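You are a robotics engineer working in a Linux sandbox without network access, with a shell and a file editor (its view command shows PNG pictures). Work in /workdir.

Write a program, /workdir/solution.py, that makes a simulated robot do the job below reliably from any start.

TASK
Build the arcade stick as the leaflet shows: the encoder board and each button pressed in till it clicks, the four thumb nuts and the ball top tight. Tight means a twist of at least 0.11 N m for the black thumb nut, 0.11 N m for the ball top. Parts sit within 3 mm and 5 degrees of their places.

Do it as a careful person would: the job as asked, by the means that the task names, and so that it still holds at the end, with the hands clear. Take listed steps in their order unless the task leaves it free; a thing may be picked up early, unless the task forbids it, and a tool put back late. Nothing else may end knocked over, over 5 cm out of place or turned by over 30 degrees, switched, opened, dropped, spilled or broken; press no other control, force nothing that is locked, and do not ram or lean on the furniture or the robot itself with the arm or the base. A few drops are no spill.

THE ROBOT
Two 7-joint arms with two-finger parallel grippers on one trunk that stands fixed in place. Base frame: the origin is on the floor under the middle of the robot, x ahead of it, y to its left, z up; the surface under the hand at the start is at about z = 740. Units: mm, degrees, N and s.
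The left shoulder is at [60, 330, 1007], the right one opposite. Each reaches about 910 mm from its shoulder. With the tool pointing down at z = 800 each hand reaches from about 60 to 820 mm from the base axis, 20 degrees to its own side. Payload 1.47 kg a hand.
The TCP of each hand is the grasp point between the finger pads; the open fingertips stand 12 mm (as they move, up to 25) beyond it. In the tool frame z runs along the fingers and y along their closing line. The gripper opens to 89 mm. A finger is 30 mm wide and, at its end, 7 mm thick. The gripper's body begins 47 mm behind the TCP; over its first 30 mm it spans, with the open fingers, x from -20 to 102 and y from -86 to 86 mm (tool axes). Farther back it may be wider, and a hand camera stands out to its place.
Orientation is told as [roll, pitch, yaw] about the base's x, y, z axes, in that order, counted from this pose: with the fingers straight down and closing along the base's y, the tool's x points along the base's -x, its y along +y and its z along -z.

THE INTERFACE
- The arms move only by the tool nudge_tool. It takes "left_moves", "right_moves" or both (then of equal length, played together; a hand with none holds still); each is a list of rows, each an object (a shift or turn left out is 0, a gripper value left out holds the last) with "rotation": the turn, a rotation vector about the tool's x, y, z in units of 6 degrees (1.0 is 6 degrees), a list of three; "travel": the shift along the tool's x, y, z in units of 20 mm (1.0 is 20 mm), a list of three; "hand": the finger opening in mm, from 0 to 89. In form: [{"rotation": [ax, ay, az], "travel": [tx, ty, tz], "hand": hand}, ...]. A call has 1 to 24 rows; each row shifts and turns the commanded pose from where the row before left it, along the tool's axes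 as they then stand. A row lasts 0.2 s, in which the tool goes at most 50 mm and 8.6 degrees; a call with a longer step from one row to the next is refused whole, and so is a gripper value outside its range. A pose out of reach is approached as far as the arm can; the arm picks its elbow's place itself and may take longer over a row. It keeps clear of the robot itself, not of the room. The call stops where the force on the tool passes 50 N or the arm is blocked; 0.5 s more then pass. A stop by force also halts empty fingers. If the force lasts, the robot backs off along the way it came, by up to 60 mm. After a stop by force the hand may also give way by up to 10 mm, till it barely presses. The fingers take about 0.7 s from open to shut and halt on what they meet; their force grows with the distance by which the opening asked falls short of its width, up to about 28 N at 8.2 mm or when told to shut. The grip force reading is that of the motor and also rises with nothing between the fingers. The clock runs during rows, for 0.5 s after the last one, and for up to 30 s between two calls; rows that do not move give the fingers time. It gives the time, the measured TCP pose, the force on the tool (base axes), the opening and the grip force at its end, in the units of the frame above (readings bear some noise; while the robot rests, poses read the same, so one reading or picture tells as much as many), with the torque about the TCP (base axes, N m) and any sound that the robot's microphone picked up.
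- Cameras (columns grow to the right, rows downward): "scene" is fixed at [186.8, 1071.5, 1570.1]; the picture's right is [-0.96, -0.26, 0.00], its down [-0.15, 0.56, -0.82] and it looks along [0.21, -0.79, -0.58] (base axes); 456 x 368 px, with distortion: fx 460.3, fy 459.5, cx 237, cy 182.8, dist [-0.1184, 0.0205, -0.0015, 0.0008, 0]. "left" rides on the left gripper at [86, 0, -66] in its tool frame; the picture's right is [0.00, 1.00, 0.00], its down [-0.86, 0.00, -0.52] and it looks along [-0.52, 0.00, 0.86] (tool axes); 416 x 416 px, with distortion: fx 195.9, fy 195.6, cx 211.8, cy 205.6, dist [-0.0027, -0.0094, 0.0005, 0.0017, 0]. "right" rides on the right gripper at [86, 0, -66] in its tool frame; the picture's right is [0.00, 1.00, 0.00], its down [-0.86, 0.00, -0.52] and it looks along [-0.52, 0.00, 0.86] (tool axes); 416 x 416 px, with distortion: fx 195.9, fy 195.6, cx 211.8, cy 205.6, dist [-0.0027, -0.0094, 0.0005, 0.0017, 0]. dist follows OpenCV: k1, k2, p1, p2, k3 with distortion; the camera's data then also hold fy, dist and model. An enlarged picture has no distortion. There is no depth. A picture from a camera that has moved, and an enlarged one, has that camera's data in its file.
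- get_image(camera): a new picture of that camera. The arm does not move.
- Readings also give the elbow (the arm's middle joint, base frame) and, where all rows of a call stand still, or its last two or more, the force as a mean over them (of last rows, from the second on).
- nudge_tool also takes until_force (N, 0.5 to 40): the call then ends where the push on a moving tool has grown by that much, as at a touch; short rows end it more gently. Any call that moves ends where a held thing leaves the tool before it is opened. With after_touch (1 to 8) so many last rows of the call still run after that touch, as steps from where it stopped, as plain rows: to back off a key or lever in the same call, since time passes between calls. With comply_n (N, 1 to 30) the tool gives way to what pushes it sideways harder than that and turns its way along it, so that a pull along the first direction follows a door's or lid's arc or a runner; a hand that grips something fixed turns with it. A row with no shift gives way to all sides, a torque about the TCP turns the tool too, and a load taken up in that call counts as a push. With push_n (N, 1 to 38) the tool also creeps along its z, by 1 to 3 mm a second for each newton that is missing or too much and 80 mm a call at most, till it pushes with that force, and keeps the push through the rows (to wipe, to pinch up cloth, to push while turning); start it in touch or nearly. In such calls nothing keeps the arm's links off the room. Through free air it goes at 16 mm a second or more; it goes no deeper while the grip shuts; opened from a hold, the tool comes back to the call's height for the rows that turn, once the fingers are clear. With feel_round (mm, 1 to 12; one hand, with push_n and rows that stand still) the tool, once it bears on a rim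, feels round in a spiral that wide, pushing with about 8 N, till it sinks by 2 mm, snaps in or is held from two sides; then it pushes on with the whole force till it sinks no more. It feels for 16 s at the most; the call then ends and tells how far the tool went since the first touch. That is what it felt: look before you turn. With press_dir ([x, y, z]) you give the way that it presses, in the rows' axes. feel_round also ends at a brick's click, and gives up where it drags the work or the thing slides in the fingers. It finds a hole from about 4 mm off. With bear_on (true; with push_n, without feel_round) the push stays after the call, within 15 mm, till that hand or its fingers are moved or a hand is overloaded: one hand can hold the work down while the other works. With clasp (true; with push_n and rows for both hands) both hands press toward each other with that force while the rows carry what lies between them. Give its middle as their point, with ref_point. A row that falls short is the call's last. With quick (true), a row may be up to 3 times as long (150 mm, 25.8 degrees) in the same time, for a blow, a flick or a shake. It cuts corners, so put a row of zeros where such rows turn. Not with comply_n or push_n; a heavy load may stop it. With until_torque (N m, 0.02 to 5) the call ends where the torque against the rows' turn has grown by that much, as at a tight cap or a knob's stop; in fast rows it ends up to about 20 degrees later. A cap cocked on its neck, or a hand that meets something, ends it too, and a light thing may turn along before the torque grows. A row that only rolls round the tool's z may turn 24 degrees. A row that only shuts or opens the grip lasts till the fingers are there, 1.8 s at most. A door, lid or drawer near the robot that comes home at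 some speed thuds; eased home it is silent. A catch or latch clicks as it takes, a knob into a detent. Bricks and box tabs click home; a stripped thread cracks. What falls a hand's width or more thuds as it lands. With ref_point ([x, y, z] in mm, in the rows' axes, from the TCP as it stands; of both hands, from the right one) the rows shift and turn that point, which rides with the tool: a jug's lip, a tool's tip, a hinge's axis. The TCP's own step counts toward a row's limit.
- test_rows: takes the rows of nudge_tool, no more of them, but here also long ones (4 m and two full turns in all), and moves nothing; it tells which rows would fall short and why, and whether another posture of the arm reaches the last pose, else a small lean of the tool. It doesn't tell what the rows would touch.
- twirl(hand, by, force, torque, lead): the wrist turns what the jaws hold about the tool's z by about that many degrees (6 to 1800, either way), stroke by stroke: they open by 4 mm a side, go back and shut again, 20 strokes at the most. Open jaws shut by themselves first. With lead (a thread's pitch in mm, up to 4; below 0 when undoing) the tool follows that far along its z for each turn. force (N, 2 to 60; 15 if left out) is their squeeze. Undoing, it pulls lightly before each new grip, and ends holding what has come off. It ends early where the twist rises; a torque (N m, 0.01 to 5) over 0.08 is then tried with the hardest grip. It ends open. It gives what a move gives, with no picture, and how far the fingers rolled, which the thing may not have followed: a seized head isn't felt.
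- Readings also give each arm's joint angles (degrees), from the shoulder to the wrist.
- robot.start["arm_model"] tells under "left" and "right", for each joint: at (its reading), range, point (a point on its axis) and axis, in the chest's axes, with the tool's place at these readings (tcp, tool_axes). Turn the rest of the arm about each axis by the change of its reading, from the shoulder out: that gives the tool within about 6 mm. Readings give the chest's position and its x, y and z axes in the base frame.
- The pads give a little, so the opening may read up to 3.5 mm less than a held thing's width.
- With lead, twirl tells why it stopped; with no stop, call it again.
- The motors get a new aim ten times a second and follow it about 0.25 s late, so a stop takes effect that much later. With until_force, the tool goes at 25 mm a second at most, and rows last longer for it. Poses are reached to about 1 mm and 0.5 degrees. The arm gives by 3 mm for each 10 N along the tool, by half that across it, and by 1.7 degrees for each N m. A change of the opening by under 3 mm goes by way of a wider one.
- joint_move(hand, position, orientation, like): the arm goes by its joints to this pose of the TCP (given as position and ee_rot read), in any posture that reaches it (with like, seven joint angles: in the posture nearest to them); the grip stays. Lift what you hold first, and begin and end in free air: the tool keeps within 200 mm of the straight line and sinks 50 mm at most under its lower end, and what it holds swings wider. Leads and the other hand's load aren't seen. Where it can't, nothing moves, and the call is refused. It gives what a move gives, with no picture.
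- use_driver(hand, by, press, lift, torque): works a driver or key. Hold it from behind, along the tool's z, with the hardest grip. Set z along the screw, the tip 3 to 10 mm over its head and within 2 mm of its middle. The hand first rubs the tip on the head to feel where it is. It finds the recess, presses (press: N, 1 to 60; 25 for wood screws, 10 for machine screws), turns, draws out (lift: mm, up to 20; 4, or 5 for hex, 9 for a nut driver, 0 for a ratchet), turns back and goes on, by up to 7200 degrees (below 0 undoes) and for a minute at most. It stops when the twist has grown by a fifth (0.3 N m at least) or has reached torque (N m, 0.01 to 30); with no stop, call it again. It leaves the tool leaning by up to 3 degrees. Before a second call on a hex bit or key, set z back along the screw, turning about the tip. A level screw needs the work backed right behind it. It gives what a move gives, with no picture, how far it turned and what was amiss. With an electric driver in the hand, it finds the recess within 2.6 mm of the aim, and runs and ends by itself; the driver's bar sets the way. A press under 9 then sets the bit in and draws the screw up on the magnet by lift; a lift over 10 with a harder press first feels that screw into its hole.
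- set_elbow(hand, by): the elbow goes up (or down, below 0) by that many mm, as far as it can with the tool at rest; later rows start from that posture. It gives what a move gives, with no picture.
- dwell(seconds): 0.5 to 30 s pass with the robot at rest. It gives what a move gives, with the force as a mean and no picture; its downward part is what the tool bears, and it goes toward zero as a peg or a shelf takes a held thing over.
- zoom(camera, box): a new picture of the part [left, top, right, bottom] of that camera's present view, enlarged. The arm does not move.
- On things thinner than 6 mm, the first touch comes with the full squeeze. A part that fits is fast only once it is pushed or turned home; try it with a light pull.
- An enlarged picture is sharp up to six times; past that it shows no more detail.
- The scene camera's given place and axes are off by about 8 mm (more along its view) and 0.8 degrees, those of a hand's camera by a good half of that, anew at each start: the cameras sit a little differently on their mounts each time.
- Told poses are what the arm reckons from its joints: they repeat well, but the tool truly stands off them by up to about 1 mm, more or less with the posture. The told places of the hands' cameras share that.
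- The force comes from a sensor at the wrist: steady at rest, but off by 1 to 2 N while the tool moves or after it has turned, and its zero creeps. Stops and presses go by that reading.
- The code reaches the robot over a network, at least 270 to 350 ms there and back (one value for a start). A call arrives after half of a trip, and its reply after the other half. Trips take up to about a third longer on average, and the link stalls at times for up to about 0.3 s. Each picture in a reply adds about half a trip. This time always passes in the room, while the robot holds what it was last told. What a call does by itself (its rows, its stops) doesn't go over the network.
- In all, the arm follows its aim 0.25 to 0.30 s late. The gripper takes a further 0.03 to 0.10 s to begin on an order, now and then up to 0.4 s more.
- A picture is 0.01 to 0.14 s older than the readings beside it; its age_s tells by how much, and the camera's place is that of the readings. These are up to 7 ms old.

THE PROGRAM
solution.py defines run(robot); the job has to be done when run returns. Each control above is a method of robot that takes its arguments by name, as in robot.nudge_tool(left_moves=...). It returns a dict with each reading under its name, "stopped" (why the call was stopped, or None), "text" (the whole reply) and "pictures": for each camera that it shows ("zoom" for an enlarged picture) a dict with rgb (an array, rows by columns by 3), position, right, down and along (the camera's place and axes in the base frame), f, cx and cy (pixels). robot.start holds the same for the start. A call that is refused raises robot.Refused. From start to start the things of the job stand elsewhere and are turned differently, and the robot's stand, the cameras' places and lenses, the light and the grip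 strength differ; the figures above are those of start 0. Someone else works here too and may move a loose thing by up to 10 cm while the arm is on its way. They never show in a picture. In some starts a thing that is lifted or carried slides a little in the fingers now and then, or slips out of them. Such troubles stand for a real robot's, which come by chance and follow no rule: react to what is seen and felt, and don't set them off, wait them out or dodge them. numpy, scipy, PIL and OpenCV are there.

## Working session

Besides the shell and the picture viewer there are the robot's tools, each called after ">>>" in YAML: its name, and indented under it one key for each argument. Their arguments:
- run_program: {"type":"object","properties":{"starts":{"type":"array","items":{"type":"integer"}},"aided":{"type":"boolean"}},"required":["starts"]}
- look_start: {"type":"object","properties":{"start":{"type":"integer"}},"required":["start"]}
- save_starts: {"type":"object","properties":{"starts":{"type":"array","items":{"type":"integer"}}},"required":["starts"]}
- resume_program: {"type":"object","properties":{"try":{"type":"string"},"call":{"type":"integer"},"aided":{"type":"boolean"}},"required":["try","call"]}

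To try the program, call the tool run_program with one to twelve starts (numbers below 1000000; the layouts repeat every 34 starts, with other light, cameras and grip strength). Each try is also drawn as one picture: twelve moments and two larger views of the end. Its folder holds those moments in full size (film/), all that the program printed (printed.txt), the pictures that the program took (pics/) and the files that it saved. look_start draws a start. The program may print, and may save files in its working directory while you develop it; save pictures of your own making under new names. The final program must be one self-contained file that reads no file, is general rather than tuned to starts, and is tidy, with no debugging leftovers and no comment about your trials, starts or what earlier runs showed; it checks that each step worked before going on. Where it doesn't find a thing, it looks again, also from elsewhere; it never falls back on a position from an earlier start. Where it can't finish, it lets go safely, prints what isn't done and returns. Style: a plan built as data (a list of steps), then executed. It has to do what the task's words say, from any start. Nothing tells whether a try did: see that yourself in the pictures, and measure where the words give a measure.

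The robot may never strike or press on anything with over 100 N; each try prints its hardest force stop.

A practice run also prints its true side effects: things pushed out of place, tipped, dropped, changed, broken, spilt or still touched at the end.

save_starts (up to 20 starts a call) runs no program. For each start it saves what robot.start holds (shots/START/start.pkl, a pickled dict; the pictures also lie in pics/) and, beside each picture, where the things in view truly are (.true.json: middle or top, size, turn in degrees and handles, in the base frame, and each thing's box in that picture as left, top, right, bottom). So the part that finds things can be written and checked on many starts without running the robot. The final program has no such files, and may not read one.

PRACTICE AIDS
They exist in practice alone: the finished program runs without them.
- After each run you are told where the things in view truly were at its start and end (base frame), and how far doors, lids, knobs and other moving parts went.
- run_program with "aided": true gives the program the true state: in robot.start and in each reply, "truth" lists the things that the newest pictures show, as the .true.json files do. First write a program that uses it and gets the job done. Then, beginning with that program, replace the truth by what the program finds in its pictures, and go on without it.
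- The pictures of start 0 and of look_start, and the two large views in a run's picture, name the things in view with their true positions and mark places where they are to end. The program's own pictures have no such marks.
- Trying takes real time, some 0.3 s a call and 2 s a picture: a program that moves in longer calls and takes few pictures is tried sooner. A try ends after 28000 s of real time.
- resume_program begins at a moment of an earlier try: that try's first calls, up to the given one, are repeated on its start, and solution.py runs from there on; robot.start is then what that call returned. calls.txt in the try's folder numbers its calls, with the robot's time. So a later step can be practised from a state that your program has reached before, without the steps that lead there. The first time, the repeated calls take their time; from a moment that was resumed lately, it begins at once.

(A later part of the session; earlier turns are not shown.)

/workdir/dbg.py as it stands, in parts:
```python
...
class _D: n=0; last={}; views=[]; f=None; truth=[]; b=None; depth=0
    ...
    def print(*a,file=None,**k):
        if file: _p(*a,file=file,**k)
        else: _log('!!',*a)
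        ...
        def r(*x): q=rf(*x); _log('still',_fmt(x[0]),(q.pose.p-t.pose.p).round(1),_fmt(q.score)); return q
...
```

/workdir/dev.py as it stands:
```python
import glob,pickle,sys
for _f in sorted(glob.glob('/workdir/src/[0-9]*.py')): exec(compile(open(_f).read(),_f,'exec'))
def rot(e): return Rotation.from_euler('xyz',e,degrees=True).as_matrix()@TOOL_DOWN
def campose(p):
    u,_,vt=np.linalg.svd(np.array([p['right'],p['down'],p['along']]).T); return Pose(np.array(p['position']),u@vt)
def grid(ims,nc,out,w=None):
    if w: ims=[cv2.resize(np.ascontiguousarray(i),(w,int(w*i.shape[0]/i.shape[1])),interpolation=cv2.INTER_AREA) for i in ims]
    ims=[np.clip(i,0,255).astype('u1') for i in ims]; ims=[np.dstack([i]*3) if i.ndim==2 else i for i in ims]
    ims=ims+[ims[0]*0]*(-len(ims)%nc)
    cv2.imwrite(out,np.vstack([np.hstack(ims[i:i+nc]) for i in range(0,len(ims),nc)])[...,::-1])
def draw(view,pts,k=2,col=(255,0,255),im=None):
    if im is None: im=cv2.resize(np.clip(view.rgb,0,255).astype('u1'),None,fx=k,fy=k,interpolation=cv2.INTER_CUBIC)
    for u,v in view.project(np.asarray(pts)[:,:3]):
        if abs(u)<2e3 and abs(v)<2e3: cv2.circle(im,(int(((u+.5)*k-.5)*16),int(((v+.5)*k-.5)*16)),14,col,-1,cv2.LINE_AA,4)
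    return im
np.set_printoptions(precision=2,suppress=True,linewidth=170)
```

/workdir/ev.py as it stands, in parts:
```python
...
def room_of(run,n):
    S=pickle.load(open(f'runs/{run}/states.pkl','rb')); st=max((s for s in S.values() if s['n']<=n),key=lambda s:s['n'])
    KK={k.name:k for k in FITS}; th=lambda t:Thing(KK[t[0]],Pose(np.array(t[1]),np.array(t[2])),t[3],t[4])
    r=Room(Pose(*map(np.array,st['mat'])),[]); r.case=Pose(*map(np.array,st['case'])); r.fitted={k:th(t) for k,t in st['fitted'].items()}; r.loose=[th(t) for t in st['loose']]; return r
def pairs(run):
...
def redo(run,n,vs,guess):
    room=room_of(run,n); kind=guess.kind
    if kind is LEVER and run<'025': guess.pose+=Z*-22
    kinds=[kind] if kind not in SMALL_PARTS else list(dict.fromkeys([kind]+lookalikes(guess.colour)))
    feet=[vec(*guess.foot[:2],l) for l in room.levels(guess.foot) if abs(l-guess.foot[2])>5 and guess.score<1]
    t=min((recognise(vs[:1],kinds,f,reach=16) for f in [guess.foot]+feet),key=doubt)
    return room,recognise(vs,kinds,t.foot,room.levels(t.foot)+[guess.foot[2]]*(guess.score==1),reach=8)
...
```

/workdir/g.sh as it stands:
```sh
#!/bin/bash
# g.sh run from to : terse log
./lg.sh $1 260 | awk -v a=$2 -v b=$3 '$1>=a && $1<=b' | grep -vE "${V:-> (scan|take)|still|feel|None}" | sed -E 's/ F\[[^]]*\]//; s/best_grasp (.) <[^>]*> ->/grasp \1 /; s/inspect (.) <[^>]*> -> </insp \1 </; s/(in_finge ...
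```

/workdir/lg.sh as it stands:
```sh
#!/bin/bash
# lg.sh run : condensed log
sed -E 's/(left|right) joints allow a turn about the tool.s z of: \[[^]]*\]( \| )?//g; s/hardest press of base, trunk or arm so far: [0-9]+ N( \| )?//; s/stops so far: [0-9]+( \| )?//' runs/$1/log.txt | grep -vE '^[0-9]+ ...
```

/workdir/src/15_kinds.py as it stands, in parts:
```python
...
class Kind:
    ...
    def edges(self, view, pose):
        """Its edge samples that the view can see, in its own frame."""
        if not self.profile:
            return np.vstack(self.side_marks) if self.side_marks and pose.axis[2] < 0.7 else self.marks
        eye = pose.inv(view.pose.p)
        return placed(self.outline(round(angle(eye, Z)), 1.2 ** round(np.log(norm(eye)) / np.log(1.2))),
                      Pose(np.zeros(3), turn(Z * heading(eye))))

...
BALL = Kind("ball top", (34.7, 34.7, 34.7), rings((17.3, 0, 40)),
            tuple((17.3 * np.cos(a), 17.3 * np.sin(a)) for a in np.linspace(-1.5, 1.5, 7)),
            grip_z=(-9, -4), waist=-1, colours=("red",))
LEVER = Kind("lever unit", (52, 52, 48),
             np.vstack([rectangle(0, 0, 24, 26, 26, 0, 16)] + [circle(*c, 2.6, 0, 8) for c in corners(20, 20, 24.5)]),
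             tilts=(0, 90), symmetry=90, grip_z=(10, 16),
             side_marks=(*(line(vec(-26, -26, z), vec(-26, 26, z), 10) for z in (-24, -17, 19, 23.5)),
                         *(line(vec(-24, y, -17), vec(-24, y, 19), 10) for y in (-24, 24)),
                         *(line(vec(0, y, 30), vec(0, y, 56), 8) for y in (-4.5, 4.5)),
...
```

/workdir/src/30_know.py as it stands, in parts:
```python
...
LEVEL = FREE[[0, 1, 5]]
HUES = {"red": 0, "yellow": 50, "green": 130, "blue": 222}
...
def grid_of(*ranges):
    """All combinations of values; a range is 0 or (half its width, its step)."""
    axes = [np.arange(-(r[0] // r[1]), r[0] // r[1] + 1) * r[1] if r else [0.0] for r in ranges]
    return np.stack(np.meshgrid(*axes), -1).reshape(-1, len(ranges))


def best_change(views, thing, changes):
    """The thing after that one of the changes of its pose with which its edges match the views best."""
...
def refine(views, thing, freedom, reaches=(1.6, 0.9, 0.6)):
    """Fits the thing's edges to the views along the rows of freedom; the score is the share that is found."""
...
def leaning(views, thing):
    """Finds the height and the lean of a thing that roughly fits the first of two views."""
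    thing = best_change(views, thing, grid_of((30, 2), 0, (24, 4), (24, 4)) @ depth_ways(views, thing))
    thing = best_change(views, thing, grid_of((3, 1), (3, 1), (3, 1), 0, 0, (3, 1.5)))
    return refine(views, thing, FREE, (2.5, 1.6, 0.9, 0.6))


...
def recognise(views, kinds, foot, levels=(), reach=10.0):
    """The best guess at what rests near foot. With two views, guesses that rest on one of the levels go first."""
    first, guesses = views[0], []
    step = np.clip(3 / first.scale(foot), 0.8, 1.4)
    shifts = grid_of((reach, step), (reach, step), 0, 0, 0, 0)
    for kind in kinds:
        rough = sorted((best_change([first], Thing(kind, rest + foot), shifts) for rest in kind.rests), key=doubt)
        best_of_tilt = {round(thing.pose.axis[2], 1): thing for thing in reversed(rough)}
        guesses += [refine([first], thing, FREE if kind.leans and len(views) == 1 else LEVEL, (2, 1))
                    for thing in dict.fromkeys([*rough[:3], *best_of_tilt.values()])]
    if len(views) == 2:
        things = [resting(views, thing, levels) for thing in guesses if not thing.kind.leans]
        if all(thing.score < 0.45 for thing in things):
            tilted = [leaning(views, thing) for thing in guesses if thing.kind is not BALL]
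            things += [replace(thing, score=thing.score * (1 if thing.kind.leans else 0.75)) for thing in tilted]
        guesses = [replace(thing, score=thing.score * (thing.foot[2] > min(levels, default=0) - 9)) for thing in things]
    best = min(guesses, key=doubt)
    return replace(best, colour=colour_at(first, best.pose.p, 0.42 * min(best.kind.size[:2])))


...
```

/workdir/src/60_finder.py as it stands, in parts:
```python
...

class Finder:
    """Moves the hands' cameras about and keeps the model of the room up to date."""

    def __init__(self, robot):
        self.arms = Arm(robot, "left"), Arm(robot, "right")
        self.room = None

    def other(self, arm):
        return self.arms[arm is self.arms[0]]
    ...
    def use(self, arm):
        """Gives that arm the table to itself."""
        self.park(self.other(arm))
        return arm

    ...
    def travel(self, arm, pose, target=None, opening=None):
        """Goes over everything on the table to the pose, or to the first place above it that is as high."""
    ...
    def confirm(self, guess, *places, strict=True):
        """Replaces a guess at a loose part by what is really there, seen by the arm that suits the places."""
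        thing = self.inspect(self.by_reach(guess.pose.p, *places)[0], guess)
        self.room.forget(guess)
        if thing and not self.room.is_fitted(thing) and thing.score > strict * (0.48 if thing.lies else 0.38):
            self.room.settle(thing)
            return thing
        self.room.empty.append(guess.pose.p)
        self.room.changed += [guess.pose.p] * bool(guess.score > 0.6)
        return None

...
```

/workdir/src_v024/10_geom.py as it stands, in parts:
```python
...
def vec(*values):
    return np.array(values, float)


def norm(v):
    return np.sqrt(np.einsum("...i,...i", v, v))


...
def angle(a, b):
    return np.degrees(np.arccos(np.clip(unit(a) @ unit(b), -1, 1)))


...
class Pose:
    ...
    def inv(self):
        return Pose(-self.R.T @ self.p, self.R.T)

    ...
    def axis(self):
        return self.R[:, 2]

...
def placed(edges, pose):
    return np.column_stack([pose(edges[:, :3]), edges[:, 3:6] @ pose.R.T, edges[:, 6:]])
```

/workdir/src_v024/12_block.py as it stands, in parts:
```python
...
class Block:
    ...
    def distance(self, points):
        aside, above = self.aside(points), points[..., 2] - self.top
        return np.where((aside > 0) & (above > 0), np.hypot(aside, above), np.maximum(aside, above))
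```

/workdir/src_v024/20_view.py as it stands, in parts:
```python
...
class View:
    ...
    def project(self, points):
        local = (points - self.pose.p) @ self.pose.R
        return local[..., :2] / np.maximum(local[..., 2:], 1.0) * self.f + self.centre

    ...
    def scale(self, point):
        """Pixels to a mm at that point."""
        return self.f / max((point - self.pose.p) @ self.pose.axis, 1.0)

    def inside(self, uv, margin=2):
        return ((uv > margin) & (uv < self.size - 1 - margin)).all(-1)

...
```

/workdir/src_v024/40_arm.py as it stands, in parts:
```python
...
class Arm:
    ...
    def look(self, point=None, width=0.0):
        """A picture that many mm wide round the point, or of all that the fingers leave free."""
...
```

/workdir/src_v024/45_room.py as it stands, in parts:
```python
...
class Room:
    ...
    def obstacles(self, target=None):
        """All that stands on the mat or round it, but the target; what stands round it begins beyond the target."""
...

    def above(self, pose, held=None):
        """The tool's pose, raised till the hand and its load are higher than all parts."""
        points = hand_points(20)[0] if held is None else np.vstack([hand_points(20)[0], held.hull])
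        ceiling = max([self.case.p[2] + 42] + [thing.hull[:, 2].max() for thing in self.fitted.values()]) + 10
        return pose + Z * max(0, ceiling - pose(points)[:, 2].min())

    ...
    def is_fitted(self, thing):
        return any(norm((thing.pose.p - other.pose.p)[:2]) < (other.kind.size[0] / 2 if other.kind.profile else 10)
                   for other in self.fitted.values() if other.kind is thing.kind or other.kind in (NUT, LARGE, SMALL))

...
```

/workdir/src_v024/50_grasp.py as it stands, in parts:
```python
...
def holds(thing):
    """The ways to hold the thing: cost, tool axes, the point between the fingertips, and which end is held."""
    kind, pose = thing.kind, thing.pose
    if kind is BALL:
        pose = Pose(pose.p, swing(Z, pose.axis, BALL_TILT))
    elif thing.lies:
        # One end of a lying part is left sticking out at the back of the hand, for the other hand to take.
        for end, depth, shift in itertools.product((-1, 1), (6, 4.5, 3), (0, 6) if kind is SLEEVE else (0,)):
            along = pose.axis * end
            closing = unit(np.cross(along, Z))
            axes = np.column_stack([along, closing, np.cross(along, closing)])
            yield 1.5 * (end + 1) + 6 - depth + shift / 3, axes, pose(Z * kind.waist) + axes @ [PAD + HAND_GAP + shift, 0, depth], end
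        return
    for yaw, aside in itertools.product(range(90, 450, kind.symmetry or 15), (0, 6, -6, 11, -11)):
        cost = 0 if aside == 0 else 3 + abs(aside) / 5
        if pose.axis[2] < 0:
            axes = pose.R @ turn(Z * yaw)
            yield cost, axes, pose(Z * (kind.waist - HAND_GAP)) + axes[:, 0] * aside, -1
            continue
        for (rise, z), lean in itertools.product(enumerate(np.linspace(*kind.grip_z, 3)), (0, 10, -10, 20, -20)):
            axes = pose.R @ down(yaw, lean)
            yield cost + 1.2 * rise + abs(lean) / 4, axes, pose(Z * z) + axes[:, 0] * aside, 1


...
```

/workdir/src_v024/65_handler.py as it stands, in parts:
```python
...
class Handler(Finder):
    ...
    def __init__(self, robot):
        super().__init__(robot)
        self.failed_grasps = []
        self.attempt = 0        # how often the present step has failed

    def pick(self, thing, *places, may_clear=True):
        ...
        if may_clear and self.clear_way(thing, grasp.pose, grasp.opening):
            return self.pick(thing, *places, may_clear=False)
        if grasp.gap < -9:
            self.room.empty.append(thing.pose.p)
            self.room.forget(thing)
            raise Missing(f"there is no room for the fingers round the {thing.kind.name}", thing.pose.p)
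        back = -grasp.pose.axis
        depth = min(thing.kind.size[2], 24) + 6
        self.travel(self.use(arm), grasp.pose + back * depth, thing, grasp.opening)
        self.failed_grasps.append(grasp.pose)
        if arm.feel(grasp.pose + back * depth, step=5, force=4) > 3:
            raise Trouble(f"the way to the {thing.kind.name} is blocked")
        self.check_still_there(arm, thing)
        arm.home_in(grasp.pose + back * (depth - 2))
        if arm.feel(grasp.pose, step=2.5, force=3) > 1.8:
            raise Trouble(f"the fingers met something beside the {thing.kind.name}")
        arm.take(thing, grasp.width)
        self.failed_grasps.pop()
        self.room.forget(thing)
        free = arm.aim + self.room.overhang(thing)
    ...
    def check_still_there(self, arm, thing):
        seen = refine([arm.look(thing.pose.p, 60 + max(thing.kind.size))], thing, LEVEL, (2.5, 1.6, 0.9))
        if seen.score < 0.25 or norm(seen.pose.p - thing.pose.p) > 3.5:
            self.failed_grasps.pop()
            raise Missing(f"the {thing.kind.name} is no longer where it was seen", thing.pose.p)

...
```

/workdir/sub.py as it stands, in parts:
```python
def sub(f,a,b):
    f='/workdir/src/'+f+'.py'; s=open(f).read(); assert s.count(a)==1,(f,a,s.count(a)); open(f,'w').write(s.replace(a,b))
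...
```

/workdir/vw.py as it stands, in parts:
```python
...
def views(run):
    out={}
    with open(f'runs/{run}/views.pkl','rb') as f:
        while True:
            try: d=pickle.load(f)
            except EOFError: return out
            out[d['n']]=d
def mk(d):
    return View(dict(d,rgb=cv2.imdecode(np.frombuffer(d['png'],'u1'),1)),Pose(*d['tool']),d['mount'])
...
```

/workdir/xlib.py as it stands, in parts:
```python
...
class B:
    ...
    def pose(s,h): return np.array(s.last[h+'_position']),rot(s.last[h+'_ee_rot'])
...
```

```bash
cd /workdir; kill -- -$(cat /tmp/bash_jobs.1000/78363e2ef1ea/pid); cat sim.py; grep -E '^21 ' my/ev1.txt | head -20; grep -E '^33 ' my/ev1.txt | head -30
```

```text
"""crude offline stand-in (renderer + contacts) to exercise all code paths: sim.py N [slip prob] [seed] [extra files]"""
from dev import *
import json,os,time,dev
KS={'lever unit':LEVER,'button panel':PANEL,'shaft sleeve':SLEEVE,'dust washer':WASHER,'encoder board':BOARD,'black thumb nut':NUT,'large button':LARGE}
COL=dict(red=(210,40,35),yellow=(215,180,30),green=(30,150,55),blue=(35,75,200),white=(235,235,235),black=(40,40,42))
class Sim:
    class Refused(Exception): pass
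    def __init__(s,n,slip,seed):
        s.rng=np.random.default_rng(seed); s.slip=slip; s.start=pickle.load(open(f'/workdir/shots/{n}/start.pkl','rb')); s.st=dict(s.start); s.t=0
        s.A={k:Arm(s,k) for k in('left','right')}
        T=json.load(open(glob.glob(f'/workdir/shots/{n}/pics/*scene.true.json')[0]))['things']
        s.case=Pose([vec(*t['centre'][:2],806)+[25,-290,0] for t in T if 'panel' in t['name']][0]); s.room=Room(s.case,list(s.A.values()))
        for a in s.A.values(): a.chain.corner=vec(-1e4,-1e4); a.obj=None
        cols=[c for c in LARGE_HOLES for _ in (0,1)]; s.T=[]
        for t in T:
            k=KS[t['name']]; R=turn(Z*(t['yaw']+(90 if k in(BOARD,PANEL) else 0)))@turn(Y*t['tilt']*(k is not BOARD))
            s.T.append(Thing(k,Pose(vec(*t['centre'])+Z*(k is PANEL)*.5,R),cols.pop() if k is LARGE else 'black',1.))
        for k,c in [(LARGE,c) for c in cols]+[(SMALL,'white')]*2+[(BALL,'red')]:
            while True:
                p=s.case([s.rng.uniform(-170,120),s.rng.uniform(-380,-170),0])
                if all(norm((p-t.pose.p)[:2])>60 for t in s.T) and len(s.room.levels(p))==1: break
            s.T.append(Thing(k,Pose(p,Rotation.random(random_state=seed).as_matrix() if k is BALL and seed%2 else np.eye(3)),c,1.))
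        for t in s.T:
            t.state=0
            if t.kind is not PANEL: s.drop(t)
    def seat(s,t,tol=1.2):
        for st in FULL:
            if st.kind is t.kind and norm((s.case(st.seat.p)-t.pose(Z*-17*(t.kind is BALL)))[:2])<tol and t.pose.axis[2]>.98: return st
    def support(s,t):
        st=s.seat(t)
        if st: return s.case(st.seat.p)[2]+{NUT:4.5-t.state*.7/360,BALL:6-t.state/360,LARGE:1.3*(not t.state),SMALL:1.3*(not t.state)}.get(t.kind,0)
        st=s.seat(t,6)
        if st: return s.case(st.seat.p)[2]+st.fit.entry
        return max([0]+[b.top for b in s.room.grounds+[s.room.box(*x) for x in STANDS] if b.aside(t.pose.p)<0])+t.pose.p[2]-t.foot[2]
    def drop(s,t):
        if t.kind not in(BALL,BOARD,PANEL) and (t.kind.profile or t.lies): a=angle(t.pose.axis,Z); t.pose=Pose(t.pose.p,turn(Z*heading(t.pose.axis))@turn(Y*min(t.kind.tilts,key=lambda x:abs(x-a))))
        t.pose=Pose(vec(*t.pose.p[:2],s.support(t)),t.pose.R)
        if t.kind is PANEL and s.seat(t): s.room.fitted[1]=t
    def set(s,a,pose,j=None):
        a.pose=pose; j=a.chain.solve(pose) if j is None else j
        if j is not None: a.joints=np.array(j)
        else:
            tool=a.chain.forward(a.joints)[0]; a.joints[6]+=np.sign(a.chain.axes[6]@a.chain.tool.axis)*turn_of(tool.R.T@pose.R)[2]; s.msg.append('NOIK')
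        if a.obj: a.obj.pose=pose@a.hold
    def reply(s,dt,stopped=None,**k):
        s.t+=dt+.35
        for n,a in s.A.items(): s.st.update({n+'_position':a.pose.p.round(2).tolist(),n+'_ee_rot':roll_pitch_yaw(a.pose.R@TOOL_DOWN),n+'_joint angles':a.joints.round(1).tolist(),n+'_gripper_width':a.opening,n+'_elbow':a.chain.forward(a.joints)[1][3]})
        return dict(s.st,time_s=s.t,stopped=stopped,text='\n'.join(list(dict.fromkeys(s.msg))+[stopped or '']),**k)
    def grip(s,a,w):
        if a.obj:
            if w>a.opening:
                t,a.obj=a.obj,None
                if all(b.obj is not t for b in s.A.values()): s.drop(t)
            else: return
        for t in s.T:
            h=a.pose.inv(t.hull); c=a.pose.inv(t.pose.p); end=-np.sign((a.pose.R.T@t.pose.axis)[2] if abs(t.pose.axis@a.pose.axis)>.6 else (a.pose.R.T@t.pose.axis)[0]*c[0]); wd=t.kind.width(1 if t.kind is BALL else end)
            if t.kind is not PANEL and w<wd<a.opening and abs(c[1])<5 and h[:,0].min()<15 and h[:,0].max()>-15 and h[:,2].min()<fingertip(wd) and c[2]>-40:
                a.obj,a.hold,w=t,a.pose.inv@t.pose+-Y*c[1],wd; a.due=s.rng.uniform(40,250) if s.rng.random()<s.slip else 1e9; a.gone=0
        a.opening=w
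    def maybe_slip(s,a,d):
        if a.obj and a.obj.kind is not PANEL:
            a.gone+=d
            if a.gone>a.due:
                t=a.obj; a.due=1e9
                if s.rng.random()<.3: a.hold=a.hold+vec(3,0,2); return
                a.obj=None; a.opening=0; R=Rotation.random(random_state=s.rng.integers(1e6)).as_matrix() if t.kind is BALL else turn(Z*s.rng.uniform(0,360))@turn(Y*s.rng.choice(t.kind.tilts)*(t.kind is not BOARD))
                t.pose=Pose(t.pose.p+s.rng.normal(0,12,3),R); s.drop(t); s.msg.append(f'heard: thud SIM {t.pose.p.round()} t{angle(t.pose.axis,Z):.0f}'); return True
    def touch(s,a):
        if a.obj: return s.support(a.obj)-a.obj.pose.p[2]+7*(a.obj.kind is PANEL and bool(s.seat(a.obj,6)))
        if a.opening>2: return -1
        tip=a.pose(Z*fingertip(0)); return max([0]+[b.top for b in s.room.walls+s.room.grounds+[b for t in s.T if t.kind.profile for b in t.blocks] if b.aside(tip)<3])-tip[2]
    def joint_move(s,hand,position,orientation,like):
        json.dumps([position,orientation,like]); s.msg=[]; a=s.A[hand]; path=np.array([a.chain.forward(j)[0].p for j in np.linspace(a.joints,like,11)])
        d=unit(path[-1]-path[0]); off=path-path[0]
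        if norm(off-np.outer(off@d,d)).max()>200 or min(path[0,2],path[-1,2])-path[:,2].min()>50: raise s.Refused('no way')
        s.set(a,Pose(vec(*position),rot(orientation)),like); return s.reply(2)
    def nudge_tool(s,left_moves=(),right_moves=(),until_force=None,push_n=None,feel_round=None):
        json.dumps([left_moves,right_moves]); s.msg=[]; n=max(len(left_moves),len(right_moves)); assert 1<=n<=24
        s.P0=[t for t in s.T if t.kind is PANEL][0].pose
        for i in range(n):
            for a,rows in zip(s.A.values(),(left_moves,right_moves)):
                if not rows: continue
                r=rows[i]; tr,ro=vec(*r.get('travel',[0,0,0]))*20,vec(*r.get('rotation',[0,0,0]))*6
                assert norm(tr)<=50 and norm(ro)<=(24 if not tr.any() and not ro[:2].any() else 8.6),(tr,ro)
                z=a.pose.p[2]; s.set(a,a.pose@Pose(tr,turn(ro)),None if i==n-1 else a.joints)
                if 'hand' in r: s.grip(a,r['hand'])
                if s.maybe_slip(a,norm(tr)): s.set(a,a.pose); return s.reply(.2*i+.5,f'stopped in row {i+1}: the held thing left the tool')
                d=s.touch(a)
                if push_n:
                    for t in s.T:
                        if t.kind in(LARGE,SMALL,BOARD) and not t.state and s.seat(t) and norm((t.pose.p-a.pose.p)[:2])<14: t.state=1; s.drop(t); s.msg.append('heard: snap')
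                    s.set(a,a.pose+Z*max(s.touch(a),-20))
                elif d>0 and a.pose.p[2]<z:
                    s.set(a,a.pose+Z*d)
                    if until_force: return s.reply(.2*i+.5,'the force on the tool changed by as much as was asked')
                    s.msg.append('BUMP')
            if left_moves and right_moves:
                L,R=s.A.values(); P=[t for t in s.T if t.kind is PANEL][0]; w=norm(L.pose(Z*fingertip(L.opening))-R.pose(Z*fingertip(R.opening)))
                if i==0 and not L.obj: s.w0=w
                if not L.obj and w<s.w0-9: L.obj,L.hold,s.w1=P,L.pose.inv@P.pose,w
                elif L.obj and w>s.w1+1: L.obj=None; P.pose=s.P0; s.drop(P)
                elif L.obj and s.rng.random()<.03: s.set(L,L.pose); s.set(R,R.pose); return s.reply(1,f'stopped in row {i+1}: the held thing left the tool')
        return s.reply(.2*n+.5)
    def twirl(s,hand,by,force,lead,torque=None):
        json.dumps([by,torque]); s.msg=[]; a=s.A[hand]; s.grip(a,0); t=a.obj; top=2200 if t and s.seat(t) else 1e9
        done=min(by,top-(t.state if t else 0))
        if t: t.state+=done
        s.set(a,a.pose@Pose(Z*lead*abs(done)/360,turn(Z*done))); s.grip(a,a.opening+8)
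        if done<by: s.msg.append('stopped: the twist at the wrist rose to the torque asked for')
        return s.reply(9,strokes=2)
    def polys(s):
        out=[]; c=s.case; r=s.room
        def box(pose,hx,hy,z0,z1,col,layer=None):
            a,b=pose(corners(hx,hy,z0)),pose(corners(hx,hy,z1))
            return [(np.array([a[i],a[i-1],b[i-1],b[i]]),vec(*col)*(.6+.08*i)) for i in range(4)]+[(b,vec(*col))]
        disc=lambda pose,x,y,z,rad,col:(pose(circle(x,y,z,rad,0,32)[:,:3]),vec(*col))
        for ext,lv,col in((TABLE_EXTENT,TABLE,(150,148,138)),(MAT_EXTENT,MAT,(110,150,160))):
            b=r.box(*ext,lv); out+=box(b.pose,*b.half,-11,0,col)
        items=[]
        cs=box(c,85,130,-55,-1,(40,40,60))+[(c(corners(79,124,-1)),vec(20,40,80)),(c(corners(60,110,-33)),vec(22,44,86)),(c(corners(30,30,-33)+[*SHAFT,0]),vec(40,80,140))]
        for t in sorted(s.T,key=lambda t:t.hull[:,2].max() if t.kind is not LEVER else t.pose.p[2]):
            k,p=t.kind,t.pose; col=vec(*COL[t.colour]); eye=p.inv(s.eye)
            if k is BALL:
                ps=[(p(k.edges(s,p)[:,:3]),col)]+[disc(p,0,0,-17,3,col*.4)]*bool(unit(eye)[2]<-.2)
            elif k.profile:
                rg=[p(circle(0,0,z,rad,0,32)[:,:3]) for rad,z in k.profile]; ps=[]; idx=list(range(len(rg)))[::1 if eye[2]>0 else -1]
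                for i,j in zip(idx,idx[1:]): ps+=[(np.vstack([rg[i],rg[j]]),col*.7),(rg[j],col)]
                m=k.marks[0 if eye[2]>0 else -17 if k is NUT else -1]; ps.append(disc(p,0,0,m[2],norm(m[:2]),col*.8 if k in(LARGE,SMALL) else (110,130,130)))
            elif k is LEVER: ps=box(p,26,26,-24,24,(50,50,50))+[disc(p,*q,2.6,(180,180,180)) for q in corners(20,20,24.5)] if not t.lies else [((p@Pose(np.zeros(3),turn(Y*-90)))(corners(hx,hy,z)+X*x),vec(*c)) for x,hx,hy,z,c in((46,22,4.5,0,(220,220,220)),(1,18,24,24,(50,50,50)),(-20.5,3.5,26,26,(220,220,200)),(21.25,2.25,26,26,(220,220,220)),(-8.7,5.7,14,26,(200,60,60)))]
            elif k is PANEL: ps=box(p,85,130,-1.5,1.5,(205,205,205))+[disc(p,*h,1.5,rad,(20,45,90)) for h,rad in [(SHAFT,11.7)]+[(h,15) for h in sum(LARGE_HOLES.values(),())]+[(h,12) for h in SMALL_HOLES]]
            else: ps=box(p,22,44,-3.4,-1.8,(20,60,130))+box(p,7,7,-1.8,-.8,(25,25,25))+sum((box(p@Pose(X*x),3.5,38,-1.8,8.5,(230,230,220)) for x in(-18.5,18.5)),[])
            if r.grounds[0].aside(p.p)<0: cs+=ps
            else: items.append((p.p[2],ps))
        for _,ps in sorted(items+[(805,cs)],key=lambda i:i[0]): out+=ps
        return out
    def zoom(s,camera,box):
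        json.dumps(box); assert min(box)>=0 and max(box)<=416; s.t+=.6; L=s.start['pictures'][camera]; k=416/(box[2]-box[0]); s.pose=cam=s.A[camera].pose@CAMERA; s.eye=cam.p
        f,c=L['f']*k,(vec(L['cx'],L['cy'])-box[:2])*k; im=np.full((832,832,3),90,'u1')
        for pts,col in s.polys():
            q=cam.inv(pts)
            if q[:,2].max()<20: continue
            if q[:,2].min()<20: q=np.vstack([np.linspace(a,b,60) for a,b in zip(q,np.roll(q,1,0))]); q=q[q[:,2]>20]
            uv=(q[:,:2]/q[:,2:]*f+c)*2+.5
            cv2.fillConvexPoly(im,cv2.convexHull(np.int32(np.clip(uv,-1e5,1e5)*16)),[float(x) for x in col],8,4)
        im=np.clip(cv2.resize(im,(416,416),interpolation=cv2.INTER_AREA)+s.rng.normal(0,1.5,(416,416,3)),0,255).astype('u1')
        return dict(truth=[dict(name=t.kind.name,centre=t.pose.p,tilt=round(angle(t.pose.axis,Z))) for t in s.T],pictures=dict(zoom=dict(rgb=im,f=f,cx=c[0],cy=c[1],position=cam.p,right=cam.R[:,0],down=cam.R[:,1],along=cam.R[:,2])))
FULL=PLAN[1:]
if __name__=='__main__':
    n,slip,seed=int(sys.argv[1]),float(sys.argv[2]),int(sys.argv[3])
    for f in ['dbg.py']+sys.argv[4:]: exec(compile(open(f).read(),f,'exec'),vars(dev))
    r=Sim(n,slip,seed); os.makedirs(f'runs/sim{n}',exist_ok=True); os.chdir(f'runs/sim{n}'); t0=time.time(); dev.run(r)
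    import builtins; builtins.print(n,f'{time.time()-t0:.0f}s sim {r.t:.0f}s unseated:',[t.kind.name for t in r.T if not r.seat(t)])
```

```bash
cd /workdir; export OMP_NUM_THREADS=1 OPENBLAS_NUM_THREADS=1; grep -n 'inspect' runs/024_start21/log.txt | head -8 | cut -c1-200; cat vw.py; cat > t.py <<'E'
from ev import *
for run,lim in (('024_start21',125),):
    for n,vs,g,old,T in pairs(run):
        if n>lim: break
        t0=time.time(); room,t=redo(run,n,vs,g)
        tr=[f"{x['name'].split()[-1]} t{x['tilt']} d{(t.pose.p+t.pose.axis*22-x['centre']).round(1)}" for x in T or [] if norm(t.pose.p-x['centre'])<(30 if t.kind is LEVER else 12)]
        print(run[9:],n,t.colour,t.kind.name.split()[0],*room.mat.inv(t.pose.p).round().astype(int),f't{angle(t.pose.axis,Z):.0f} {t.score:.2f}',*tr,f'{time.time()-t0:.1f}s')
E
python3 t.py
```

```text
16:57 153s inspect L <gray encoder [ 342.3 -220.4  761.1] t9 0.61> -> <gray encoder [ 341.8 -220.1  759. ] t15 0.70> TRUE[board [-0.2 -0.1 -0. ] t16] 
27:82 199s inspect L <gray encoder [433.2  62.5 766.6] t0 1.00> -> <black encoder [432.7  63.2 766.7] t0 0.51> TRUE[board [-0.3  0.2 -0.3] t0] 
30:88 207s inspect L < lever [ 523.7 -122.8  796.9] t0 0.76> -> <white lever [ 524.  -121.3  796.9] t0 0.63> TRUE[unit [ 0.   0.7 -0.1] t0] 
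42:105 243s inspect L < lever [573.5 115.4 785.9] t0 0.52> -> None  
44:111 252s inspect L < lever [427.8 175.6 785.9] t0 0.35> -> None  
48:122 276s inspect R < lever [ 557.2 -214.7  785.9] t0 0.47> -> None  
51:131 295s inspect L < lever [471.5   5.6 796.9] t0 0.37> -> None  
55:141 313s inspect L < lever [316.9 454.5 796.9] t0 0.35> -> None  
from dev import *
def views(run):
    out={}
    with open(f'runs/{run}/views.pkl','rb') as f:
        while True:
            try: d=pickle.load(f)
            except EOFError: return out
            out[d['n']]=d
def mk(d):
    return View(dict(d,rgb=cv2.imdecode(np.frombuffer(d['png'],'u1'),1)),Pose(*d['tool']),d['mount'])
def img(d): return cv2.imdecode(np.frombuffer(d['png'],'u1'),1)
if __name__=='__main__':
    # vw.py ncol width run:n,n,n ...
    ims=[]
    for a in sys.argv[3:]:
        r,ns=a.split(':'); V=views(r)
        for n in map(int,ns.split(',')):
            n=max(k for k in V if k<=n); im=cv2.resize(img(V[n]),(int(sys.argv[2]),)*2,interpolation=cv2.INTER_AREA); cv2.putText(im,f'{r[9:]}:{n}',(3,14),0,.45,(255,0,255)); ims.append(im)
    grid(ims,int(sys.argv[1]),'my/m.png')
```

```bash
cd /workdir; export OMP_NUM_THREADS=1 OPENBLAS_NUM_THREADS=1; cat dev.py; cat > t.py <<'E'
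from ev import *
run='024_start21'; V=views(run)
room=room_of(run,105)
for n in sorted(V):
    T=[x for x in V[n]['truth'] or [] if 'lever' in x['name']]
    if n>95 and T:
        v=mk(V[n]); c=vec(*T[0]['centre']); uv=v.project(c)
        if v.inside(uv,20) and v.scale(c)>1.2:
            foot=vec(*c[:2],751); t0=time.time()
            t=recognise([v],[LEVER],foot,reach=26)
            print(n,round(V[n]['f']),f'{v.scale(c):.1f}',uv.round(),c,T[0]['tilt'],T[0]['yaw'],'|',(t.pose.p+t.pose.axis*22).round(1),t.pose.axis.round(2),f'{t.score:.2f} {time.time()-t0:.1f}s')
E
python3 t.py | head -20
```

```text
import glob,pickle,sys
for _f in sorted(glob.glob('/workdir/src/[0-9]*.py')): exec(compile(open(_f).read(),_f,'exec'))
def rot(e): return Rotation.from_euler('xyz',e,degrees=True).as_matrix()@TOOL_DOWN
def campose(p):
    u,_,vt=np.linalg.svd(np.array([p['right'],p['down'],p['along']]).T); return Pose(np.array(p['position']),u@vt)
def grid(ims,nc,out,w=None):
    if w: ims=[cv2.resize(np.ascontiguousarray(i),(w,int(w*i.shape[0]/i.shape[1])),interpolation=cv2.INTER_AREA) for i in ims]
    ims=[np.clip(i,0,255).astype('u1') for i in ims]; ims=[np.dstack([i]*3) if i.ndim==2 else i for i in ims]
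    ims=ims+[ims[0]*0]*(-len(ims)%nc)
    cv2.imwrite(out,np.vstack([np.hstack(ims[i:i+nc]) for i in range(0,len(ims),nc)])[...,::-1])
def draw(view,pts,k=2,col=(255,0,255),im=None):
    if im is None: im=cv2.resize(np.clip(view.rgb,0,255).astype('u1'),None,fx=k,fy=k,interpolation=cv2.INTER_CUBIC)
    for u,v in view.project(np.asarray(pts)[:,:3]):
        if abs(u)<2e3 and abs(v)<2e3: cv2.circle(im,(int(((u+.5)*k-.5)*16),int(((v+.5)*k-.5)*16)),14,col,-1,cv2.LINE_AA,4)
    return im
np.set_printoptions(precision=2,suppress=True,linewidth=170)
99 341 1.4 [148. 177.] [597. 119. 777.] 90 -180.0 | [584.3 118.7 797. ] [0. 0. 1.] 0.39 0.5s
101 341 1.3 [253. 288.] [597. 119. 777.] 90 -180.0 | [597.8 119.  777. ] [0.99 0.16 0.  ] 0.82 0.5s
103 511 2.6 [149. 221.] [597. 119. 777.] 90 -180.0 | [584.2 119.3 797. ] [0. 0. 1.] 0.29 0.6s
105 615 2.7 [151. 203.] [597. 119. 777.] 90 -180.0 | [584.8 120.3 797. ] [0. 0. 1.] 0.35 0.7s
203 341 1.3 [202. 301.] [597. 119. 777.] 90 -180.0 | [595.  117.9 777. ] [0.99 0.14 0.  ] 0.40 0.4s
205 511 2.8 [196. 142.] [597. 119. 777.] 90 -180.0 | [597.4 119.  777. ] [0.99 0.17 0.  ] 0.57 0.6s
207 606 2.8 [197. 145.] [597. 119. 777.] 90 -180.0 | [597.8 119.3 777. ] [0.99 0.16 0.  ] 0.71 0.7s
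252 341 1.3 [207. 245.] [613. 121. 765.] 116 -170.0 | [628.  123.7 777. ] [0.98 0.18 0.  ] 0.41 0.4s
346 341 1.2 [198. 278.] [613. 121. 765.] 116 -170.0 | [628.2 122.3 777. ] [0.99 0.15 0.  ] 0.43 0.4s
348 480 2.4 [201. 164.] [613. 121. 765.] 116 -170.0 | [627.8 122.4 777. ] [0.99 0.16 0.  ] 0.28 0.4s
364 597 2.0 [ 42. 352.] [613. 121. 765.] 116 -170.0 | [630.5 135.  797. ] [0. 0. 1.] 0.14 0.5s
375 341 1.4 [ 51. 140.] [613. 121. 765.] 116 -170.0 | [589.1 124.3 797. ] [0. 0. 1.] 0.23 0.5s
379 341 1.4 [ 51. 139.] [613. 121. 765.] 116 -170.0 | [589.3 122.8 797. ] [0. 0. 1.] 0.27 0.5s
385 341 1.2 [232. 287.] [613. 121. 765.] 116 -170.0 | [628.3 123.2 777. ] [0.99 0.16 0.  ] 0.44 0.4s
485 341 1.2 [199. 279.] [613. 121. 765.] 116 -170.0 | [627.9 122.9 777. ] [0.99 0.17 0.  ] 0.42 0.5s
489 480 2.4 [202. 163.] [613. 121. 765.] 116 -170.0 | [628.1 122.6 777. ] [0.99 0.16 0.  ] 0.34 0.6s
532 341 1.2 [231. 287.] [613. 121. 765.] 116 -170.0 | [628.3 121.8 777. ] [0.99 0.14 0.  ] 0.39 0.5s
534 480 2.3 [168. 217.] [613. 121. 765.] 116 -170.0 | [627.  122.6 777. ] [0.99 0.15 0.  ] 0.24 0.5s
620 341 1.2 [198. 280.] [613. 121. 765.] 116 -170.0 | [628.  122.1 777. ] [0.99 0.15 0.  ] 0.44 0.5s
624 480 2.4 [202. 165.] [613. 121. 765.] 116 -170.0 | [628.  122.7 777. ] [0.99 0.16 0.  ] 0.35 0.6s
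```

```bash
cd /workdir; python3 vw.py 4 300 024_start21:99,101,103,105,205,207,348,534
```

```text
(no output)
```

View /workdir/my/m.png

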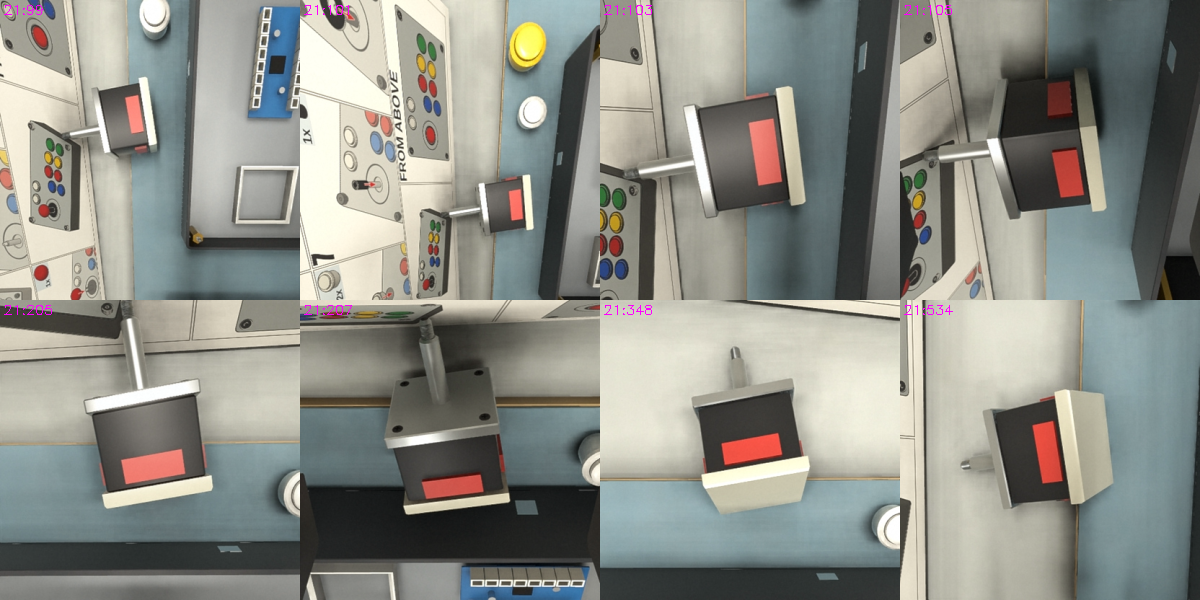

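```bash
cd /workdir; export OMP_NUM_THREADS=1 OPENBLAS_NUM_THREADS=1; cat > t.py <<'E'
from ev import *
run='024_start21'; V=views(run)
ref=recognise([mk(V[207])],[LEVER],vec(575,115,751),reach=10); ims=[]
print(ref.pose.p,ref.score)
for n in (99,101,103,105,205,207):
    v=mk(V[n]); r=refine([v],ref,LEVEL,(2,1)); b=best_change([v],ref,grid_of((3,.5),(3,.5),0,0,0,(3,1)))
    t=recognise([v],[LEVER],vec(580,118,751),reach=16)
    print(n,r.score,b.score,'|',t.pose.p,t.pose.axis,t.score)
    ims.append(draw(v,placed(LEVER.edges(v,r.pose),r.pose),1))
grid(ims,3,'my/m.png')
E
python3 t.py | head -20
```

```text
[576.13 115.73 777.  ] 0.712038786885063
99 0.6140733221439792 0.7837116143417201 | [575.59 115.52 777.  ] [0.99 0.17 0.  ] 0.6281882882667301
101 0.8146059823806047 0.8176966960929536 | [576.1  115.57 777.  ] [0.99 0.16 0.  ] 0.8102215702756353
103 0.6130186399391243 0.8471934951474817 | [575.88 115.89 777.  ] [0.99 0.17 0.  ] 0.609210314041506
105 0.4936928908648179 0.8057638305592919 | [576.3  115.08 777.  ] [0.99 0.14 0.  ] 0.5055898003055344
205 0.5761172190756563 0.8119596675523021 | [575.76 115.19 777.  ] [0.99 0.16 0.  ] 0.5633935375944871
207 0.7079034198245218 0.8321433890233708 | [576.12 115.73 777.  ] [0.99 0.16 0.  ] 0.7065287899065602
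```

View /workdir/my/m.png

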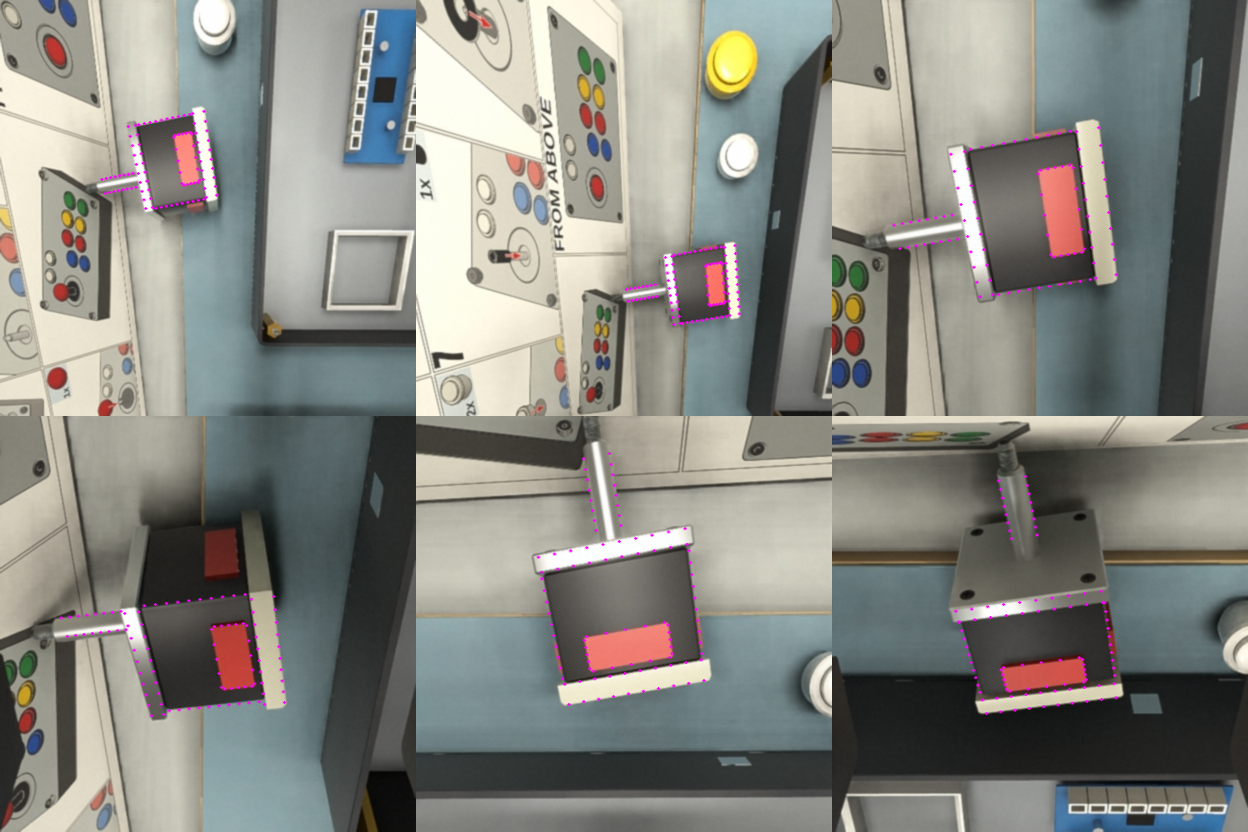

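```bash
cd /workdir; export OMP_NUM_THREADS=1 OPENBLAS_NUM_THREADS=1; cat sub.py; cat > e.py <<'E'
from sub import *
# fallback speed
sub('30_know','''            tilted = [leaning(views, thing) for thing in guesses if thing.kind is not BALL]
''','''            tilted = [leaning(views, thing) for thing in sorted(guesses, key=doubt)[:6] if thing.kind is not BALL]
''')
# A
sub('65_handler','''        seen = refine([arm.look(thing.pose.p, 60 + max(thing.kind.size))], thing, LEVEL, (2.5, 1.6, 0.9))
        if seen.score < 0.25 or norm(seen.pose.p - thing.pose.p) > 3.5:
            self.failed_grasps.pop()
''','''        """A last look before the grasp, unless the thing is hidden or such a look has been wrong about it."""
        view = arm.look(thing.pose.p, 60 + max(thing.kind.size))
        if self.room.hides(thing, view.pose.p) or any(norm(place - thing.pose.p) < 2.5 for place in self.doubted):
            return
        seen = refine([view], thing, LEVEL, (2.5, 1.6, 0.9))
        if seen.score < 0.25 or norm(seen.pose.p - thing.pose.p) > 3.5:
            self.doubted.append(thing.pose.p)
            self.failed_grasps.pop()
''')
sub('65_handler','''        self.failed_grasps = []
''','''        self.failed_grasps = []
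        self.doubted = []       # places at which the last look before a grasp missed the part
''')
sub('45_room','''    def above(self, pose, held=None):''','''    def hides(self, thing, eye):
        """Whether much of the thing is hidden from that place."""
        sight = np.linspace(thing.hull, eye, 40)[2:]
        return np.mean(np.any([block.distance(sight) < 0 for block in self.obstacles(thing)], axis=(0, 1))) > 0.4

    def above(self, pose, held=None):''')
# C
sub('60_finder','''        if thing and not self.room.is_fitted(thing) and thing.score > strict * (0.48 if thing.lies else 0.38):
''','''        if thing and not self.room.is_fitted(thing) and thing.score > proof_needed(thing) - 0.08 * (not strict):
''')
sub('60_finder','''class Finder:''','''def proof_needed(thing):
    """The score from which on a thing is believed; many edges look like a lying part that has no colour."""
    return 0.47 if thing.lies and thing.kind.profile and thing.colour not in HUES else 0.38


class Finder:''')
# D
sub('65_handler','''        self.travel(self.use(arm), grasp.pose + back * depth, thing, grasp.opening)
        self.failed_grasps.append(grasp.pose)
''','''        self.failed_grasps.append(grasp.pose)
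        self.travel(self.use(arm), grasp.pose + back * depth, thing, grasp.opening)
''')
# F
sub('50_grasp','''    elif thing.lies:
''','''    elif thing.lies and kind.profile:
''')
sub('50_grasp','''    for yaw, aside in itertools.product(range(90, 450, kind.symmetry or 15), (0, 6, -6, 11, -11)):
        cost = 0 if aside == 0 else 3 + abs(aside) / 5
        if pose.axis[2] < 0:
''','''    leans = (0, 10, -10, 20, -20) if pose.axis[2] > 0.7 else (0, 20, -20, -35, 55, 90, -90)
    for yaw, aside in itertools.product(range(90, 450, kind.symmetry or 15), (0, 6, -6, 11, -11)):
        cost = 0 if aside == 0 else 3 + abs(aside) / 5
        if pose.axis[2] < 0 and kind.profile:
''')
E
./g.sh 024_start11 355 378 | head -30; grep -n 'hand_over' -A6 runs/024_start28/log.txt | tail -22 | cut -c1-220; ls runs/024_start28
```

```text
def sub(f,a,b):
    f='/workdir/src/'+f+'.py'; s=open(f).read(); assert s.count(a)==1,(f,a,s.count(a)); open(f,'w').write(s.replace(a,b))
def between(f,a,b,new):
    f='/workdir/src/'+f+'.py'; s=open(f).read(); i=s.index(a); j=s.index(b,i+1) if b else len(s); open(f,'w').write(s[:i]+new+s[j:])
358 1007s insp L <black thumb [252.5 84.5 747. ] t180 0.52> TRUE[nut [-0.5 0.5 0. ] t180] 
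358 1007s grasp L G([252.5 84.5 771.5]y-166.2t0 c0.1 gap6.4 o27) 
365 1022s > hand_over L
365 1022s > carry L [463. -159.1 796. ]y-180.0t0
366 1025s nudge_tool stopped in row 8 (left hand): the held thing left the tool
366 1025s !! thumb nut at (73, 118): the thumb nut has slipped out of the fingers
366 1025s > recover 
374 1037s insp L <black thumb [263. 11.1 747. ] t180 0.36> TRUE[nut [-2. 1.1 -1. ] t54] 

314:639 1639s > hand_over R
315-639 1639s > carry R [ 413.1 -109.5  796.1]y-89.7t0
316-643 1649s in_fingers v643 <yellow large [ 413.6 -109.5  946.1] t90 1.00> -> <yellow large [ 413.7 -109.4  947.8] t90 0.69> TRUE[button [ 0.7 -0.4  0.8] t90] 
317-648 1661s feel L [413.7 -82.5 946.1]y89.8t90 -> -0.78  at [ 0.4 -0.8  0.5] F[-0.2, 0.5, -0.4] j3=7
318-648 1661s > take L <yellow large [ 413.6 -109.5  946.1] t90 1.00> 33.20
319-652 1669s > set_down L
320-652 1669s > carry L [376.2 -87.  820.8]y90.0t0
--
406:824 2000s > hand_over L
407-824 2000s > carry L [ 413.1 -109.5  796.1]y1.1t0
408-829 2015s in_fingers v829 <black shaft [ 413.  -110.3  946.1] t90 1.00> -> <black shaft [ 413.2 -110.3  946.1] t92 0.71> TRUE[sleeve [0.2 0.7 0.1] t90] 
409-834 2028s feel R [ 412.9 -135.6  946.2]y-90.3t90 -> 0.47  at [ 0.1 -0.5 -0.4] F[0.2, 0.5, -0.5] j3=6
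410-834 2028s > take R <black shaft [ 413.  -110.3  946.1] t90 1.00> 14
411:838 2037s > hand_over R
412-838 2037s > carry R [ 413.1 -109.5  796.1]y-90.3t0
413-838 2037s    REFUSED joint_move it found no way there; nothing moved [ 413. -136.  901.] [ -0.  -0. 180.]
414-840 2040s    joint_move heard: thud | stopped (right hand): the held thing left the tool; the commanded pose is now the measured one 
415-840 2040s !! fit the shaft sleeve at (-4, 78): the shaft sleeve has slipped out of the fingers
416-840 2040s > recover 
417-841 2041s    nudge_tool heard: thud 
calls.txt
film
film.png
log.txt
pics
printed.txt
solution.py
states.pkl
views.pkl
```

```bash
cd /workdir; python3 - <<'E'
import re,numpy as np,ast
L=open('runs/024_start28/calls.txt').read().split('\n')
print(L[0][:300]); print(L[826][:400]); print(L[827][:400]);print(L[828][:300]); print(L[839][:400])
E
```

```text
1 4.7 s joint_move
827 2029.0 s nudge_tool
828 2030.3 s nudge_tool
829 2032.5 s nudge_tool
840 2057.2 s joint_move
```

```bash
cd /workdir; python3 - <<'E'
import numpy as np
for r in ('28','7'):
    L=[l.split() for l in open(f'runs/024_start{r}/calls.txt') if l.strip()]
    d=[float(b[1])-float(a[1]) for a,b in zip(L,L[1:]) if b[3]=='joint_move']
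    print(np.percentile(d,[0,5,25,50,75,95,100]).round(1),len(d))
E
sed -n 822,842p runs/024_start28/calls.txt | tr '\n' ';'; grep -h 'left the tool' runs/024_*/log.txt | grep -v 'both' | cut -c1-110 | awk '{print $3}' | sort | uniq -c
```

```text
[ 1.3  2.   2.6  3.1  3.8  5.4 12. ] 649
[ 1.3  1.7  2.4  2.8  3.5  8.3 12.7] 99
822 2020.0 s joint_move;823 2021.5 s nudge_tool;824 2023.1 s nudge_tool;825 2024.3 s nudge_tool;826 2027.5 s nudge_tool;827 2029.0 s nudge_tool;828 2030.3 s nudge_tool;829 2032.5 s nudge_tool;830 2036.6 s joint_move;831 2040.1 s joint_move;832 2041.3 s nudge_tool;833 2043.0 s joint_move;834 2044.7 s nudge_tool;835 2045.1 s zoom;836 2049.1 s joint_move;837 2051.8 s joint_move;838 2053.5 s nudge_tool;839 2053.9 s zoom;840 2057.2 s joint_move;841 2057.6 s zoom;842 2061.4 s joint_move;      1 joint_move
      7 nudge_tool
```

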